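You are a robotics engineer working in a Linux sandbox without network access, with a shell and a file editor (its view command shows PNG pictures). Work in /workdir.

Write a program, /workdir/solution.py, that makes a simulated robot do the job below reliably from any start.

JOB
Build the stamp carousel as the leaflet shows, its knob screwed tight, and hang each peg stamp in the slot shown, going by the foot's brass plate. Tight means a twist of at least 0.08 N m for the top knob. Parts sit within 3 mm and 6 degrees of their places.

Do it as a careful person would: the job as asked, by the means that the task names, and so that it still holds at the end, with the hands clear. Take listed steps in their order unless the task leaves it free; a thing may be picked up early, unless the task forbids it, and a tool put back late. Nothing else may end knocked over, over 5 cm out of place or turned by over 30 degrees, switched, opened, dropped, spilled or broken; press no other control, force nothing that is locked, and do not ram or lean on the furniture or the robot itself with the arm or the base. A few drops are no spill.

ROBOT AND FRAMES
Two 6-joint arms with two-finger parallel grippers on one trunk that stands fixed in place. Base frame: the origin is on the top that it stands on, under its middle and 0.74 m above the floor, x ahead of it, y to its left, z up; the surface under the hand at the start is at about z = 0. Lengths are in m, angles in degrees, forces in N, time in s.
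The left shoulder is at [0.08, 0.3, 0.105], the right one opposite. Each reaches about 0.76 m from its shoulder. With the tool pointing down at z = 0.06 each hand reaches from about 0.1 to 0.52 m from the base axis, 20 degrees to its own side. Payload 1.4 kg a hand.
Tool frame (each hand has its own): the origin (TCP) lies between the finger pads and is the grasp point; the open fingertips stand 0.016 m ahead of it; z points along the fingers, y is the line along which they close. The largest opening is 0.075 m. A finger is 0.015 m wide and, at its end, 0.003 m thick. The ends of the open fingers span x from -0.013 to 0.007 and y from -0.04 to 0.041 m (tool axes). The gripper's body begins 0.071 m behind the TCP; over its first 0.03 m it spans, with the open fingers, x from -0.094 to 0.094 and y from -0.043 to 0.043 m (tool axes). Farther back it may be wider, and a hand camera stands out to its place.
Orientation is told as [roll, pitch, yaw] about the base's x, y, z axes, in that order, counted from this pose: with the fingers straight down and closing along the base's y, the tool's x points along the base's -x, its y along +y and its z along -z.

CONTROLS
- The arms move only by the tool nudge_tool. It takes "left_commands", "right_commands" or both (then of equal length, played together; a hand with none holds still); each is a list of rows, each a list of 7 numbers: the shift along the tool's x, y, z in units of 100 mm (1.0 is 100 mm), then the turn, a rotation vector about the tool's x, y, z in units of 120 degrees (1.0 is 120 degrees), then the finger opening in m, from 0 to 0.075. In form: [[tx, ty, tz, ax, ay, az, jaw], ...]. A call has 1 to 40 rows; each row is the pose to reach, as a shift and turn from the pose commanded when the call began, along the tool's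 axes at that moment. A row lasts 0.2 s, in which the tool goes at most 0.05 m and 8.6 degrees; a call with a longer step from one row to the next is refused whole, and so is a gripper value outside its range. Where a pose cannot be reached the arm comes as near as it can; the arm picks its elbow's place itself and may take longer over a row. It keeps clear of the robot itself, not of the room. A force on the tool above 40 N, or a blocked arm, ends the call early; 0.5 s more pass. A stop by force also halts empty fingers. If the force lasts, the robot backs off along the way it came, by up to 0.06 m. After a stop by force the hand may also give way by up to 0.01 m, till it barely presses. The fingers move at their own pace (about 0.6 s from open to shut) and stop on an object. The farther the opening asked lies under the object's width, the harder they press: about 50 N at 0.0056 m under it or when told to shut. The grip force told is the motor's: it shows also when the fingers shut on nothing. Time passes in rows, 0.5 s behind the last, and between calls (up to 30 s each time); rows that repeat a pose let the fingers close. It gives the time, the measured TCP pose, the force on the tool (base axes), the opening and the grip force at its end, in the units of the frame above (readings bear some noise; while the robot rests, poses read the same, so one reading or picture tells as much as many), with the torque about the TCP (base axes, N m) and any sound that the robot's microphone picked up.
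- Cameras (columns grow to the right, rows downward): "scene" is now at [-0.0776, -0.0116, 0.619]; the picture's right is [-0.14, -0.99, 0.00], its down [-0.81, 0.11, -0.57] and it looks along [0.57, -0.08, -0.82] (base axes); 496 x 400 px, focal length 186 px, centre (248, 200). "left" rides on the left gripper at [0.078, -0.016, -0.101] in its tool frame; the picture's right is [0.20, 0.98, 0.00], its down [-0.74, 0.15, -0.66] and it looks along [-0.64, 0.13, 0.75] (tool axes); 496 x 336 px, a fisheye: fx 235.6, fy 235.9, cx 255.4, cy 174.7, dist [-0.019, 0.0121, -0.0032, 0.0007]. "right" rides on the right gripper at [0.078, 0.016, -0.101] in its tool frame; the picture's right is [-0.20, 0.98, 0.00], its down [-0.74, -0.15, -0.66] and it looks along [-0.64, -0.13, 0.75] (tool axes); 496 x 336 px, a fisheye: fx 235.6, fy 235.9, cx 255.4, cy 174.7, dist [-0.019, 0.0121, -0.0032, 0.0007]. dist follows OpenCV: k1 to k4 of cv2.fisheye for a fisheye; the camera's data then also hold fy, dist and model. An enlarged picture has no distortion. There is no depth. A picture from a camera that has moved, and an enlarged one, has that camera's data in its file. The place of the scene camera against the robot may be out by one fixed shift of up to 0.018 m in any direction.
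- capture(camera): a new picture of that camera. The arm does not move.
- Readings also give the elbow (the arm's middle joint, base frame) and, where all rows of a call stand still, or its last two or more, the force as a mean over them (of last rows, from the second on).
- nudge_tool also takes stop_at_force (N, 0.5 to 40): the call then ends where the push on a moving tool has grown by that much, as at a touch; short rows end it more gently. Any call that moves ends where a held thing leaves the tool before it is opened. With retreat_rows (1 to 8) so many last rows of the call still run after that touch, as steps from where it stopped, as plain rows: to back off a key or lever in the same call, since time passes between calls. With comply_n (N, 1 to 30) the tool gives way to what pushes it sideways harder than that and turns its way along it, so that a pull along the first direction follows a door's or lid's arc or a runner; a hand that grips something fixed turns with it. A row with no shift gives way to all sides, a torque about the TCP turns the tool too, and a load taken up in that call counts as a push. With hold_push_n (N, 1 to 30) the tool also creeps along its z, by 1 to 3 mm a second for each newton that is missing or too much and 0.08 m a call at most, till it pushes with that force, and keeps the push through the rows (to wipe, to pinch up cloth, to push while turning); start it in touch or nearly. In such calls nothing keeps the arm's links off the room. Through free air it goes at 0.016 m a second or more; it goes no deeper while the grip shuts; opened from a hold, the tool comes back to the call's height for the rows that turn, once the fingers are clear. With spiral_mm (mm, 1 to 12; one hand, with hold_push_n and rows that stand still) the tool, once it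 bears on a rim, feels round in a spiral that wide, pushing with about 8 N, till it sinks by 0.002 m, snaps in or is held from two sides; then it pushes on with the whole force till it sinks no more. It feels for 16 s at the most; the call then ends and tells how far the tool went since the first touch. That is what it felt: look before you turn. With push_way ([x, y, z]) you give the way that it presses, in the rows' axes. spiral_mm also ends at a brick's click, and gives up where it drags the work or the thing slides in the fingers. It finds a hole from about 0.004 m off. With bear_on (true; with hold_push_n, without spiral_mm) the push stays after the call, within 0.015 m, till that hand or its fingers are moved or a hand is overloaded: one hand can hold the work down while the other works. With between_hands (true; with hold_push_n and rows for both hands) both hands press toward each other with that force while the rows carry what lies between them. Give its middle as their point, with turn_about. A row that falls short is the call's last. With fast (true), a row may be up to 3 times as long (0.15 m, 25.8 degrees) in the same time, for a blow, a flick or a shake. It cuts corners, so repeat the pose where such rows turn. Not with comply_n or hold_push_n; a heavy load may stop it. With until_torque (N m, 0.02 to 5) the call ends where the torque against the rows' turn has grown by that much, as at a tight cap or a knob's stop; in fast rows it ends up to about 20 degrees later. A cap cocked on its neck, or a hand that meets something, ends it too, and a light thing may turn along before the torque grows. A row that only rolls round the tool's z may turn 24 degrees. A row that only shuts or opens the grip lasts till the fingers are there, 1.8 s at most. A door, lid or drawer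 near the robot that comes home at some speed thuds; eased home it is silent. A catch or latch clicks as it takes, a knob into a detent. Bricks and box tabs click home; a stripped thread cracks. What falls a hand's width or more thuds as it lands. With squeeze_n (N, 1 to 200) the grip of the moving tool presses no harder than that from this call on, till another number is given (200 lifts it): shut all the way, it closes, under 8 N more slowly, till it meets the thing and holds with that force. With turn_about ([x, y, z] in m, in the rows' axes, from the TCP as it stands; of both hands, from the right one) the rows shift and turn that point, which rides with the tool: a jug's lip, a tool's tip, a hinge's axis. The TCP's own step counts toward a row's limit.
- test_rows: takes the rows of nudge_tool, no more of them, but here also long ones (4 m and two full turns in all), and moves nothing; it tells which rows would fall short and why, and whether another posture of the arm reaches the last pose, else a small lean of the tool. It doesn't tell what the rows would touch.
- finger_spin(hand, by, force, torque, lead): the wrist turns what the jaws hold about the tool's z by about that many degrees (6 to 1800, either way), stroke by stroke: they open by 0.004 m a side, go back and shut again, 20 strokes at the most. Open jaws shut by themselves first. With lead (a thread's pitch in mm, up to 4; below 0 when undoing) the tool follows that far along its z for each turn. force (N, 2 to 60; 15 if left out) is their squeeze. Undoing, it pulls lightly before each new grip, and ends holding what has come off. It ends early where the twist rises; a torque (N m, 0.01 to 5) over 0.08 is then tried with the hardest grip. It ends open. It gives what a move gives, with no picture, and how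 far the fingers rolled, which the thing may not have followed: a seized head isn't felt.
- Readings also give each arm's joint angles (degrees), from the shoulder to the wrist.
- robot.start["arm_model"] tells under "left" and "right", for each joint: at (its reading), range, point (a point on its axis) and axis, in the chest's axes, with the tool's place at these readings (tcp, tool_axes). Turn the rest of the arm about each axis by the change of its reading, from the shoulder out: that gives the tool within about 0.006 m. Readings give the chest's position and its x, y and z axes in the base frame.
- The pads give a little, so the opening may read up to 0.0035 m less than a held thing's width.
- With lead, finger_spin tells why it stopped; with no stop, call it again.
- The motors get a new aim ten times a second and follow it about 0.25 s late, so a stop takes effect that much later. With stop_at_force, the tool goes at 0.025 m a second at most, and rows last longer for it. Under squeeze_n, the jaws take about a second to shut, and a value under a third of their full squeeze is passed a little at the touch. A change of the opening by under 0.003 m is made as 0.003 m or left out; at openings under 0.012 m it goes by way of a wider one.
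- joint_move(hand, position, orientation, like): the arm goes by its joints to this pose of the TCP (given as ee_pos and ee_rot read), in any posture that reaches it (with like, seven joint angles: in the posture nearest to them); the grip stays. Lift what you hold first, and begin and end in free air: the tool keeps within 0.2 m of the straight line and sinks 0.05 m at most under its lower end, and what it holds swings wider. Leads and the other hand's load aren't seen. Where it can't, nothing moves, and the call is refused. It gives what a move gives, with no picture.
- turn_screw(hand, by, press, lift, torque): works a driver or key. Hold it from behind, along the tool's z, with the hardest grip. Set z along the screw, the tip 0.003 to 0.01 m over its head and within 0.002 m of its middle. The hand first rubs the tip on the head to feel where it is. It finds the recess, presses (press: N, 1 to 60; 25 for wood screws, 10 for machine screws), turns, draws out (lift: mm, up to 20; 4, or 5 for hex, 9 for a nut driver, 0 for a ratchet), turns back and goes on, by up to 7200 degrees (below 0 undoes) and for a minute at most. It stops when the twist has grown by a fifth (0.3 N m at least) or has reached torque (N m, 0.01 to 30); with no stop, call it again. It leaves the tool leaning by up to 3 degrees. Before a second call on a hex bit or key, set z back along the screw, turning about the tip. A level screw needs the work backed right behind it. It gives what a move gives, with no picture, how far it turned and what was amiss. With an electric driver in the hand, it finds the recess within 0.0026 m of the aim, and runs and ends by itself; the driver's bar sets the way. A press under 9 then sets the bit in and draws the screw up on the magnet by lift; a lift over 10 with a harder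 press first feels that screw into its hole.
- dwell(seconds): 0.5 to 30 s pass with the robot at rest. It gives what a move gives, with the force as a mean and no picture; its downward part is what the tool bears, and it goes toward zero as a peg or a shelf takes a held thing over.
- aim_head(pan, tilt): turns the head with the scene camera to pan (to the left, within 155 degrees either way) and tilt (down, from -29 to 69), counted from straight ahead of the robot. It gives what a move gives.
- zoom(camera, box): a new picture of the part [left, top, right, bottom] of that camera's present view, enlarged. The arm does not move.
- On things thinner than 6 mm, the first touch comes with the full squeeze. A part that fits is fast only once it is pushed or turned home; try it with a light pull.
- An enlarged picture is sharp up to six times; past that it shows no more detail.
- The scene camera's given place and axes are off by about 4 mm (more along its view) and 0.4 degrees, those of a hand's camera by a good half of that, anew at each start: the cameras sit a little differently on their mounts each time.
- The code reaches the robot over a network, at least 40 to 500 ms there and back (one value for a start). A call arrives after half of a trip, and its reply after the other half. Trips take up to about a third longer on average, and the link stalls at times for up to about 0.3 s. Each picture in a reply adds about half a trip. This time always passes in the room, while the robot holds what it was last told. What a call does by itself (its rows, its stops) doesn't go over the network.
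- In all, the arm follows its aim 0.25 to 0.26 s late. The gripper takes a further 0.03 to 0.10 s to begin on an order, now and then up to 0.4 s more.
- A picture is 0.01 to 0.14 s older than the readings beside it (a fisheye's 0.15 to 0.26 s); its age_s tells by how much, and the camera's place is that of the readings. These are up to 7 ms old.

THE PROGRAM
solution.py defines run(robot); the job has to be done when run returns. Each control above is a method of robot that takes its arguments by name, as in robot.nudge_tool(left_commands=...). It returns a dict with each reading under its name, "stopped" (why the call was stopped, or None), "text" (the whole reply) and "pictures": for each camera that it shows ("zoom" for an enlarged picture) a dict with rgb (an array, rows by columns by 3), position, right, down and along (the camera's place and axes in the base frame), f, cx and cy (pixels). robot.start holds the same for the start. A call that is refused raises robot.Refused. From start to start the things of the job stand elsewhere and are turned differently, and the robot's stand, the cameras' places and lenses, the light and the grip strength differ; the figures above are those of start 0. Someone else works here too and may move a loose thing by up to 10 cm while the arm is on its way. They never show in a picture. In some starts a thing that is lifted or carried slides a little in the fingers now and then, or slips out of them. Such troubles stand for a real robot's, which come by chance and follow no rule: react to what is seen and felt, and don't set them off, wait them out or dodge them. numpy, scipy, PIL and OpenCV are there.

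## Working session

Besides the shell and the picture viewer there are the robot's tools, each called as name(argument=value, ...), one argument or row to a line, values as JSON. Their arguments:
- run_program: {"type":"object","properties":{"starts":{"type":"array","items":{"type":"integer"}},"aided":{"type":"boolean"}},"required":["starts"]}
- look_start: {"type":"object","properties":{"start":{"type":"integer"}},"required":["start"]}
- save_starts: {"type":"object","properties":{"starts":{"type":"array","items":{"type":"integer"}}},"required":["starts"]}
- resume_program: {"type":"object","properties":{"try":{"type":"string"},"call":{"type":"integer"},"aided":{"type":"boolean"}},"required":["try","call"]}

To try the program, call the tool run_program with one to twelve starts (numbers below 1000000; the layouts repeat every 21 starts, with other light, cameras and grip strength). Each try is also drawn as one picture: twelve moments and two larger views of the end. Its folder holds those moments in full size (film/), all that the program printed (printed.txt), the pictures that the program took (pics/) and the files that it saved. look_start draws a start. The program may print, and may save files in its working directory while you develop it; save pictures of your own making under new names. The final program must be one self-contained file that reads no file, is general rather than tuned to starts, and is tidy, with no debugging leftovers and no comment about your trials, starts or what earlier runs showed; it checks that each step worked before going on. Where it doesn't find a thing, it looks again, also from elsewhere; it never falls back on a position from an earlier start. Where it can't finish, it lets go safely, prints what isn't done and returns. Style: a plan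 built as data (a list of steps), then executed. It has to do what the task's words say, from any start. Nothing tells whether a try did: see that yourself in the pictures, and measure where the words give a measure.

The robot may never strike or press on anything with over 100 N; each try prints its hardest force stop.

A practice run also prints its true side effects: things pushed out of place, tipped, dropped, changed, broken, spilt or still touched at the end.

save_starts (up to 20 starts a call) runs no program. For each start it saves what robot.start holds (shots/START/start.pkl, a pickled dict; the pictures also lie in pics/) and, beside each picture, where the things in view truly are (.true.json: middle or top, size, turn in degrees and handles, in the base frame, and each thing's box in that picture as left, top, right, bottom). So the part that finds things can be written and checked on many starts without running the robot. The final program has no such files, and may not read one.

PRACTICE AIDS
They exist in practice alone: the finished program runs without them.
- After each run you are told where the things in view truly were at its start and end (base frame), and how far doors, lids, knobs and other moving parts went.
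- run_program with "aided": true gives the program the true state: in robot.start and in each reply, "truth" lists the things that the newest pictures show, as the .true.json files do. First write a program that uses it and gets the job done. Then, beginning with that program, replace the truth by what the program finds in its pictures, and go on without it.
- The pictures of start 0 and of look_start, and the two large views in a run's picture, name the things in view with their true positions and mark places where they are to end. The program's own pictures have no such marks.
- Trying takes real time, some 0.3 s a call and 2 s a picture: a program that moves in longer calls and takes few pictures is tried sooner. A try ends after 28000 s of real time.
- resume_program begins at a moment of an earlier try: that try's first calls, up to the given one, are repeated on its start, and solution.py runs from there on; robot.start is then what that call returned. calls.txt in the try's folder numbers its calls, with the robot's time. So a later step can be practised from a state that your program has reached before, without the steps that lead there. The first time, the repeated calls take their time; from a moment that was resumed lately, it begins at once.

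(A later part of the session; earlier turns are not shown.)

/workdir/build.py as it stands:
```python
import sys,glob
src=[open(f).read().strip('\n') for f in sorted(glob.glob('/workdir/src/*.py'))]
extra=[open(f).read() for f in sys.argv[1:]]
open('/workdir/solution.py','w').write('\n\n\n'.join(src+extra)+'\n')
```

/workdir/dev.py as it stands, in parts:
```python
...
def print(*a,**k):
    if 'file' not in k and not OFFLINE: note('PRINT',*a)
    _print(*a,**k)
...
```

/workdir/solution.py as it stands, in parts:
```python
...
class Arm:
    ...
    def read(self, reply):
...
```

```bash
cd /workdir && python3 build.py dev.py && python3 -c "import ast;ast.parse(open('solution.py').read());print('ok')" && rm -rf src_036 && cp -r src src_036 && cat dev.py && cat src/n_plan.py
```

```text
ok

# ======== dev helpers
import pickle, time, os, traceback
class Logged:
    def __init__(s, robot):
        s.robot=robot; s.start=robot.start; s.Refused=robot.Refused; s.log=[]; s.n=0
    def __getattr__(s, name):
        f=getattr(s.robot,name)
        def g(**kw):
            t=time.time(); s.n+=1
            r=f(**kw)
            k={a:b for a,b in r.items() if a not in('pictures',)}
            k['pictures']={c:{a:b for a,b in p.items() if a!='rgb'} for c,p in r.get('pictures',{}).items()}
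            s.log.append((name,kw,k,time.time()-t))
            return r
        return g
    def save(s): pickle.dump(s.log,open('log.pkl','wb'))
OFFLINE=os.path.basename(os.getcwd())=='workdir'; SNAP=True
_LOG=open('/dev/null' if OFFLINE else 'dev.txt','w')
def note(*a): print(*a,file=_LOG,flush=True)
np.set_printoptions(precision=1,suppress=True,linewidth=200)
_U=np.repeat([1e3,57.3],3)
def _overlay(w,s):
    view=s.view; im=(255*(view.rgb[:,:,::-1]/255.)**0.7).astype('u1'); x=w.belief.x
    for o in outlines(view,w.camera(s.camera,view,x)[0],{k:b[:2] for k,b in w.bodies(s.camera,x).items()}):
        if o.piece.material=='robot' or o.piece.kind=='rim': continue
        for p in o.uv[o.free]: cv2.circle(im,tuple(np.round(p*8).astype(int)),5,(0,255,0),-1,cv2.LINE_AA,3)
    return im
_measure=World.measure; _fit=World.fit
def _ff(w,*a,**k):
    r=_fit(w,*a,**k)
    if getattr(w,'_grab',False): w.tallies=r[2]; w._grab=False
    return r
World.fit=_ff
def _m(w,s,*a,**k):
    w._grab=True
    if k.get('aligned') or OFFLINE: return _measure(w,s,*a,**k)
    os.makedirs('m',exist_ok=True); n=w.robot.n
    if SNAP: st=state_of(w); st['P']=st['P']; st['camera']=s.camera; st['names']=a[0] if a else None; pickle.dump(st,open(f'm/{n:04d}.pkl','wb'))
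    before=w.frames(w.belief.x); v=_measure(w,s,*a,**k); after=w.frames(w.belief.x)
    cv2.imwrite(f'm/{n:04d}.jpg',_overlay(w,s))
    t=f'{n} see {s.camera} {"zoom" if s.view.dist is None else "full"} n={sum(x.found for x in w.tallies.values()):.0f} low='+','.join(f'{k}:{x.share:.2f}/{x.count:.0f}'+'!'*(v.get(k)==False) for k,x in w.tallies.items() if x.share<0.65 and x.count>6)
    for a in w.arms.values():
        if a.name==s.camera: t+=f' dtool={before[a][0].twist_to(after[a][0])*_U}'
    for p in w.parts.values():
        if p.known and isinstance(p.parent,Arm) and w.foot.known:
            L=w.local(p); F=w.pose(w.foot).inverse()@w.pose(p); sp=w.tallies.get(p.name,Tally()); sp=sp.share,sp.count
            t+=f' held {p.name} {sp[0]:.2f}/{sp[1]:.0f} off={w.belief.x[w.belief.at[p.name]]*_U} onfoot={F.p*1e3} lean={F.axis[:2]*57.3}'+(f' yaw={azimuth(F.R[:,0])/DEG:.1f}' if p.keyed else '')
    note(t); return v
World.measure=_m
_play=Mover.play
def _r(m,arm,aims,**k):
    def log(stopped):
        r=[e for e in m.world.robot.log[-2:] if e[0]=='nudge_tool'][-1][2]
        note(f"{m.world.robot.n} move {arm.name} {len(aims)} t={r['clock']} at={arm.pose.p*1e3} miss={arm.reading.twist_to(aims[-1])*_U} w={arm.opening*1e3:.1f} F={r[arm.name+'_wrist_force']} T={r[arm.name+'_torque']}",r['stopped'] or '',r.get('sound') or r.get('sounds') or [l for l in r['text'].split('\n') if 'sound' in l or 'hear' in l] or '')
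    try: r=_play(m,arm,aims,**k)
    except Trouble: log(None); raise
    log(r); return r
Mover.play=_r
_print=print
def print(*a,**k):
    if 'file' not in k and not OFFLINE: note('PRINT',*a)
    _print(*a,**k)
_take=Worker.take
def _t(k,part,pick):
    note('=====',part.name,pick.grip.arm.name,'tilt %.0f spin %.0f cost %.1f/%.1f'%(pick.grip.tilt/DEG*np.sign(pick.grip.on_part.axis[0]),pick.spin/DEG,pick.cost,pick.crowding),'at',k.world.pose(part).p*1e3,'out',pick.way_out*1e3); return _take(k,part,pick)
Worker.take=_t
_find=Finder.find; _best=Finder.best
def _b(f,part,rests):
    r=_best(f,part,rests); f.scores[part.name]=max(f.scores.get(part.name,0),r[0]); return r
_tried=Finder.tried
def _b(f,part,pose,**k):
    r=_tried(f,part,pose,**k); f.__dict__.setdefault('scores',{}); f.scores[part.name]=max(f.scores.get(part.name,0),r[0]); return r
def _f(f,parts,least):
    parts=list(parts); f.scores={}; r=_find(f,parts,least); w=f.world
    note('find',f.sighting.camera,'zoom'*(f.sighting.view.dist is None),' '.join(f"{p.name}:{f.scores.get(p.name,0):.2f}"+(f'@{w.pose(p).p*1e3}{w.pose(p).axis}' if p.known and p.last_place is not None else '') for p in parts)); return r
Finder.find=_f; Finder.tried=_b
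_do=Builder.persist
def _d(k,name,action,*args):
    t=time.time(); c=time.process_time(); n=k.world.robot.n; _do(k,name,action,*args); w=k.world
    job=args[0] if args and isinstance(args[0],Job) else None
    use='calls %d real %.0f cpu %.0f'%(w.robot.n-n,time.time()-t,time.process_time()-c)
    if job and job.done:
        L=w.local(job.part); home=job.seat(w,job.part).home; v=Pose(job.part.pivot*UP); d=(home@v).inverse()@L@v
        W=w.parts['swheel' if w.parts['swheel'].mounted else 'lwheel']
        note('DONE',job.name,'off',d.p*1e3,rotvec(d.R)/DEG,'wheel',rotvec(w.local(W).R)/DEG if W.mounted else '',use)
    else: note('FAILED' if job else 'END',name,use)
    checkpoint(k,name)
Builder.persist=_d
_glide=Mover.glide
PLAN=make_plan()
def _pp(p): return p.p,p.R
def state_of(w,worker=None):
    return dict(x=w.belief.x.copy(),P=w.belief.P.astype('f8' if worker else 'f4'),white=w.white,fence=w.fence,clutter=w.clutter,n=w.robot.n,
        views={k:dict(v.__dict__,rgb=None,stated=(v.stated.p,v.stated.R)) for k,v in w.full_view.items()},
        parts={k:(p.parent.name if p.parent else None,(p.rest.p,p.rest.R) if p.rest is not None else None) for k,p in w.parts.items()},
        extra={k:{a:b for a,b in p.__dict__.items() if isinstance(b,(bool,int,float,str)) or a=='last_place'} for k,p in w.parts.items()},
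        readings={k:(a.reading.p,a.reading.R,a.joints,a.opening) for k,a in w.arms.items()},
        commands={k:(_pp(a.command),a.droop.copy(),[_pp(p) for p in a.way_back]) for k,a in w.arms.items()},
        jobs={j.name:j.part.name for s in PLAN for j in s if j.part},done={j.name:j.done for s in PLAN for j in s},
        arms={k:(a.lag,a.base_angle,a.mount.p,a.mount.R,a.jaw) for k,a in w.arms.items()})
def set_state(w,st,wk=None):
    w.belief.x,w.belief.P,w.white,w.fence=st['x'].copy(),st['P'].astype(float),st['white'],st['fence']
    w.clutter=st.get('clutter',[])
    for k,d in st['views'].items(): v=View.__new__(View); v.__dict__=dict(d,stated=Pose(*d['stated'])); w.full_view[k]=v
    for k,(par,rest) in st['parts'].items():
        p=w.parts[k]; p.parent=w.arms.get(par) or w.parts.get(par); p.rest=rest and Pose(*rest); p.__dict__.update(st.get('extra',{}).get(k,{}))
    for k,(lag,b,p,R,j) in st['arms'].items():
        a=w.arms[k]; a.lag,a.base_angle,a.mount,a.jaw=lag,b,Pose(p,R),j
        if 'readings' in st: r=st['readings'][k]; a.reading,a.joints,a.opening=Pose(r[0],r[1]),r[2],r[3]
        a.mishaps=[]; a.held_width=a.opening
        if 'commands' in st: c=st['commands'][k]; a.command,a.droop,a.way_back=Pose(*c[0]),c[1].copy(),[Pose(*p) for p in c[2]]
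    for s in PLAN:
        for j in s: j.part=w.parts.get(st.get('jobs',{}).get(j.name)); j.done=st.get('done',{}).get(j.name,bool(j.part and j.part.mounted)); j.looks=0
def checkpoint(worker,label):
    w=worker.world; w.call('dwell',seconds=0.5)
    pickle.dump(state_of(w,worker),open(f'ck{w.robot.n}.pkl','wb')); note('CHECKPOINT',w.robot.n,label); w.robot.save()
def restore(robot,run,n):
    f=f'/workdir/runs/{run}/ck{n}.pkl'; st=pickle.load(open(f if os.path.exists(f) else f'/workdir/runs/{run}/m/{n:04d}.pkl','rb')); first=robot.start
    robot.start=pickle.load(open(f'/workdir/runs/{run}/start.pkl','rb')); pickle.dump(robot.start,open('start.pkl','wb'))
    open('first.txt','w').write(str(n)); w=World(robot); robot.n=n; wk=Builder(w); set_state(w,st,wk)
    return wk
def begin(robot):
    pickle.dump(dict(robot.start),open('start.pkl','wb')); return Builder(World(robot))
START=int(os.getcwd().split('start')[-1]) if 'start' in os.path.basename(os.getcwd()) else -1
def tb(): return 'CRASH '+'\n'.join(l[:150] for l in traceback.format_exc().split('\n') if not set(l.strip())<=set('~^'))
def run(robot):
    robot=Logged(robot)
    try: begin(robot).build(PLAN)
    except Exception: note(tb()); _print('CRASH')
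    finally: robot.save()
def go_on(k):
    jobs=[j for s in PLAN for j in s]
    for step in PLAN+[jobs]:
        if not all(j.done for j in step) or step is jobs:
            if not k.complete(step): break
    k.persist('clearing the hands',k.wind_up); print([j.name for j in jobs if not j.done])
# ---------------------------------------------------------------- the plan

# The ways of fitting a part: its kind of seat, the skill that fits it, and the skill that finishes and confirms it.
THREADING = SpindleSeat, Worker.thread, Worker.confirm_threaded
HANGING = SlotSeat, Worker.hang, Worker.confirm_hung
SCREWING = StudSeat, Worker.start_knob, Worker.tighten


class Job:
    """Any one of these parts is to go to a seat."""

    def __init__(self, name, choices, way, *place):
        self.name, self.choices, self.place = name, choices, place
        self.seat_kind, self.fit, self.finish = way
        self.part, self.looks, self.misses, self.done = None, 0, 0, False

    def seat(self, world, part):
        return self.seat_kind(world, part, *self.place)


def make_plan():
    """The leaflet's steps in their order. The jobs within one step may go in any order."""
    collars, sleeves = ('collar1', 'collar2'), ('sleeve1', 'sleeve2')
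    return [
        [Job('the lower collar', collars, THREADING, 12 * MM)],
        [Job('the lower sleeve', sleeves, THREADING, 20 * MM)],
        [Job('the large wheel', ['lwheel'], THREADING, 56 * MM)],
        [Job(f'the large {colour} stamp', [colour], HANGING, 'lwheel', slot) for slot, colour in enumerate(LARGE)],
        [Job('the upper sleeve', sleeves, THREADING, 74 * MM)],
        [Job('the small wheel', ['swheel'], THREADING, 110 * MM)],
        [Job(f'the small {colour} stamp', [colour], HANGING, 'swheel', slot) for slot, colour in enumerate(SMALL)],
        [Job('the upper collar', collars, THREADING, 128 * MM)],
        [Job('the knob', ['knob'], SCREWING, 136 * MM)],
    ]


class Builder(Worker):
    """Carries out the plan."""
    ATTEMPTS = 12

    def part_for(self, job):
        """The job's part: the one on its seat or in a hand, else the one on the table that is nearest to the foot."""
        if job.part and job.part.mounted and job.part.known:
            return job.part
        parts = [part for part in map(self.world.parts.get, job.choices) if part.known and not part.mounted]
        if not parts or not self.world.foot.known:
            raise Trouble('a part is not found')
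        return min(parts, key=lambda part: (not part.held, self.from_foot(part)))

    def from_foot(self, part):
        return norm(self.world.pose(part).p - self.world.pose(self.world.foot).p)

    def in_order(self, jobs):
        """The jobs that are not done, one by one: next is that whose part is nearest to the foot, of those whose seat is free."""
        def rank(job):
            try:
                part = self.part_for(job)
            except Trouble:
                return 2, 0
            return bool(job.seat(self.world, part).blockers()), self.from_foot(part)

        waiting = [job for job in jobs if not job.done]
        while waiting:
            yield waiting.pop(waiting.index(min(waiting, key=rank)))

    def spare_seats(self, part):
        """Places on the table for a part, each with its arm. It stays the way up that it is; a lying one is laid across."""
        world, pose = self.world, self.world.pose(part)
        slope = -pose.axis @ part.parent.pose.axis if part.held else pose.axis[2]
        rest = Pose() if slope > 0.7 else on_its_side(part) if slope > -0.75 else on_its_head(part)
        for arm in [part.parent] if part.held else sorted(self.arms, key=lambda arm: norm(arm.shoulder - pose.p)):
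            for place in spare_places(world, part, arm):
                for across in vec(80, -80)[:1 + (abs(rest.axis[2]) < 0.5)] * DEG:
                    yield arm, TableSeat(Space(world, [part]), Pose(place, rot_z(azimuth(place - arm.shoulder) + across)) @ rest)

    def move_to_spare(self, part):
        """Moves a part, or puts a held one down, to a roomy place. Tells whether there was a way to."""
        for arm, seat in list(self.spare_seats(part)):
            if not part.held:
                pick = choose_pick(self.world, part, seat, [arm])
                if not pick:
                    continue
                self.take(part, pick)
            choice = choose_turn(seat, [self.grip_on(part)])
            if choice:
                self.put_down(part, seat, *choice)
                return True
        return False

    def set_aside(self, part):
        """Gets a part out of the way. Where the fingers find no room round it, the carousel or a neighbour makes way."""
        if not self.move_to_spare(part):
            covered = self.world.parts['lwheel'].mounted and not part.perched and self.from_foot(part) < 0.125
            if part.loose and not (covered and self.push_carousel(part)):
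                any(map(self.move_to_spare, Space(self.world, [part]).neighbours([self.world.pose(part)], skin_points(part), 0.03)))
            raise Trouble(f'there is no way to set {part.name} aside')

    def clear_away(self, but=None):
        """Sets aside what is in a hand or has fallen onto a disc."""
        for part in sorted(self.world.parts.values(), key=lambda part: not part.held):
            if part is not but and (part.held or part.perched):
                self.set_aside(part)

    def make_room(self, plan):
        """Goes through the plan in thought, and sets aside the parts that the growing carousel would shut in."""
        world, shut_in = self.world, []
        self.clear_away()
        with world.supposing():
            for job in (job for step in plan for job in self.in_order(step)):
                part = self.part_for(job)
                seat = job.seat(world, part)
                if world.parts['lwheel'].mounted and self.from_foot(part) < 0.18:
                    pick = choose_pick(world, part, seat, self.arms)
                    if not pick or pick.crowding > 8:
                        shut_in.append(part)
                world.put(part, seat.parent, seat.home, np.zeros(6))
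        for part in shut_in:
            self.set_aside(part)

    def pick_for(self, job, part):
        """The easiest way to take a part for its seat. Either end of a toppled collar or sleeve may become the upper one."""
        world, seat, pose = self.world, job.seat(self.world, part), self.world.pose(part)
        if upright(pose):
            return choose_pick(world, part, seat, self.arms)
        picks = {}
        for way_up in [pose, pose @ on_its_head(part)][:1 + part.reversible]:
            world.lay(part, way_up, 2, 3)
            picks[way_up] = choose_pick(world, part, OtherHand(world, part, seat), self.arms)
        way_up = min(picks, key=lambda way_up: picks[way_up].cost if picks[way_up] else np.inf)
        world.lay(part, way_up, 2, 3)
        return picks[way_up]

    def fetch(self, job, part):
        """Frees the job's seat and takes its part."""
        world = self.world
        while job.seat(world, part).blockers():
            self.set_aside(job.seat(world, part).blockers()[0])
        if part.name == 'lwheel' or part.last_place is not None and not part.keyed and part not in self.steady:
            self.examine(part)
        pick = self.pick_for(job, part)
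        if not pick:
            self.set_aside(part)
            raise Trouble(f'{part.name} was hard to reach')
        self.take(part, pick)

    def grip_for(self, part, seat):
        """The grip and turn in which a held part goes to its seat, or None. One that is held across first changes hands, as a rule."""
        grip = self.grip_on(part)
        choice = choose_turn(seat, [grip]) if grip.from_above or part.kind == 'collar' and grip.tilt < 80 * DEG else None
        if not choice and not grip.from_above and self.pass_over(part, seat):
            choice = choose_turn(seat, [self.grip_on(part)])
        return choice

    def mount(self, job, part):
        """Brings the job's part to its seat. Returns the arm that did it."""
        if part.held and job.misses >= 2:
            self.set_aside(part)
            part.last_place = self.world.pose(part).p
        if not part.held:
            job.misses = 0
            self.fetch(job, part)
        seat = job.seat(self.world, part)
        choice = not seat.blockers() and self.grip_for(part, seat)
        if not choice:
            self.set_aside(part)
            raise Trouble(f'{part.name} needs another grip')
        job.part, job.looks, job.misses = part, 0, job.misses + 1
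        self.world.bound_for = {part: seat}
        job.fit(self, part, seat, *choice)
        return choice[0].arm

    def revisit(self, job, part):
        """Brings a hand over a part that is on its seat. Returns that arm."""
        seat = job.seat(self.world, part)
        grip, turn = self.grip_at(part, seat)
        self.hover(grip.arm, grip.tool(seat.over, turn), grip.ajar)
        return grip.arm

    def note_landing(self, part, seat):
        """Counts a fallen part as mounted if it has landed on its seat, or in its slot."""
        place = self.world.pose(seat.parent).inverse() @ self.world.pose(part)
        nearest = min(seat.landings(part), key=lambda landing: norm(landing.p - place.p))
        if upright(place) and norm(nearest.p - place.p) < 4 * MM and nearest.p[2] < seat.home.p[2] + 1 * MM:
            self.world.put(part, seat.parent, nearest, (1.5, 1.5, 1, 1.5, 1.5, 3 * part.keyed), part.middle)

    def attempt(self, job):
        """Fits the job's part and makes sure of it. A part that went home by feel, and that two looks do not refute, counts."""
        world, part = self.world, self.part_for(job)
        self.clear_away(but=part)
        if part.perched and part is job.part:
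            self.note_landing(part, job.seat(world, part))
        arm = self.revisit(job, part) if part.mounted else self.mount(job, part)
        seat = job.seat(world, part)
        seen, job.looks = job.finish(self, part, seat, arm), job.looks + 1
        if seen is False:
            if not part.keyed:
                self.seek_fallen(part)
            raise Trouble(f'{part.name} is not seen on its seat')
        if seen is None and job.looks < 2:
            raise Trouble(f'{part.name} needs a second look')
        job.done = True

    def seek_fallen(self, part):
        """Looks on the table for a part that was not seen on its seat. If it is not there, the seat has to be looked at again."""
        place = part.parent, self.world.local(part), HUNG, part.pivot
        self.world.lose(part)
        try:
            self.recover()
        finally:
            if not part.known:
                self.world.put(part, *place)

    def recover(self):
        """Brings the hands into free air and apart, and looks for missing parts."""
        for arm in self.arms:
            self.back_out(arm)
        if self.world.unknown():
            self.survey()
        elif not any(map(self.parked, self.arms)):
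            self.park_both()

    def persist(self, name, action, *arguments):
        """Tries an action till it works or the attempts are used up, shunning the poses at which it went wrong."""
        self.steady = set()
        for arm in self.arms:
            arm.target, arm.mishaps = None, []
        for attempt in range(self.ATTEMPTS):
            try:
                if attempt:
                    self.recover()
                return action(*arguments)
            except Trouble as trouble:
                print(f'{name}: {trouble}')
                for arm in self.arms:
                    arm.target, arm.mishaps = None, arm.mishaps + [arm.target] * bool(arm.target)

    def inspect(self, jobs):
        """Looks at the carousel from the head, and reopens the jobs whose stamps seem to have left their seats."""
        world = self.world
        self.park_both()
        seen = world.measure(world.zoom('scene', world.pose(world.foot)(SPINDLE_TOP / 2 * UP), 0.22))
        for job in jobs:
            if job.done and job.seat_kind is SlotSeat and (seen.get(job.part.name) is False or self.off_seat(job.part, job.seat(world, job.part)) > 2.5 * MM):
                job.done = False

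    def complete(self, jobs):
        """Works through the jobs, inspects them and mends what is amiss. Tells whether all are done."""
        for job in self.in_order(jobs):
            self.persist(job.name, self.attempt, job)
        if len(jobs) > 1:
            self.persist('the inspection', self.inspect, jobs)
            for job in self.in_order(jobs):
                self.persist(job.name, self.attempt, job)
        return all(job.done for job in jobs)

    def wind_up(self):
        self.recover()
        try:
            self.clear_away()
        finally:
            self.park_both()

    def build(self, plan):
        jobs = [job for step in plan for job in step]
        self.persist('finding the parts', self.get_ready)
        self.persist('making room', self.make_room, plan)
        for step in plan + [jobs]:
            if not self.complete(step):
                break
        self.persist('clearing the hands', self.wind_up)
        undone = [job.name for job in jobs if not job.done]
        print('Not done: ' + ', '.join(undone) if undone else 'The carousel is built.')


def run(robot):
    Builder(World(robot)).build(make_plan())
```

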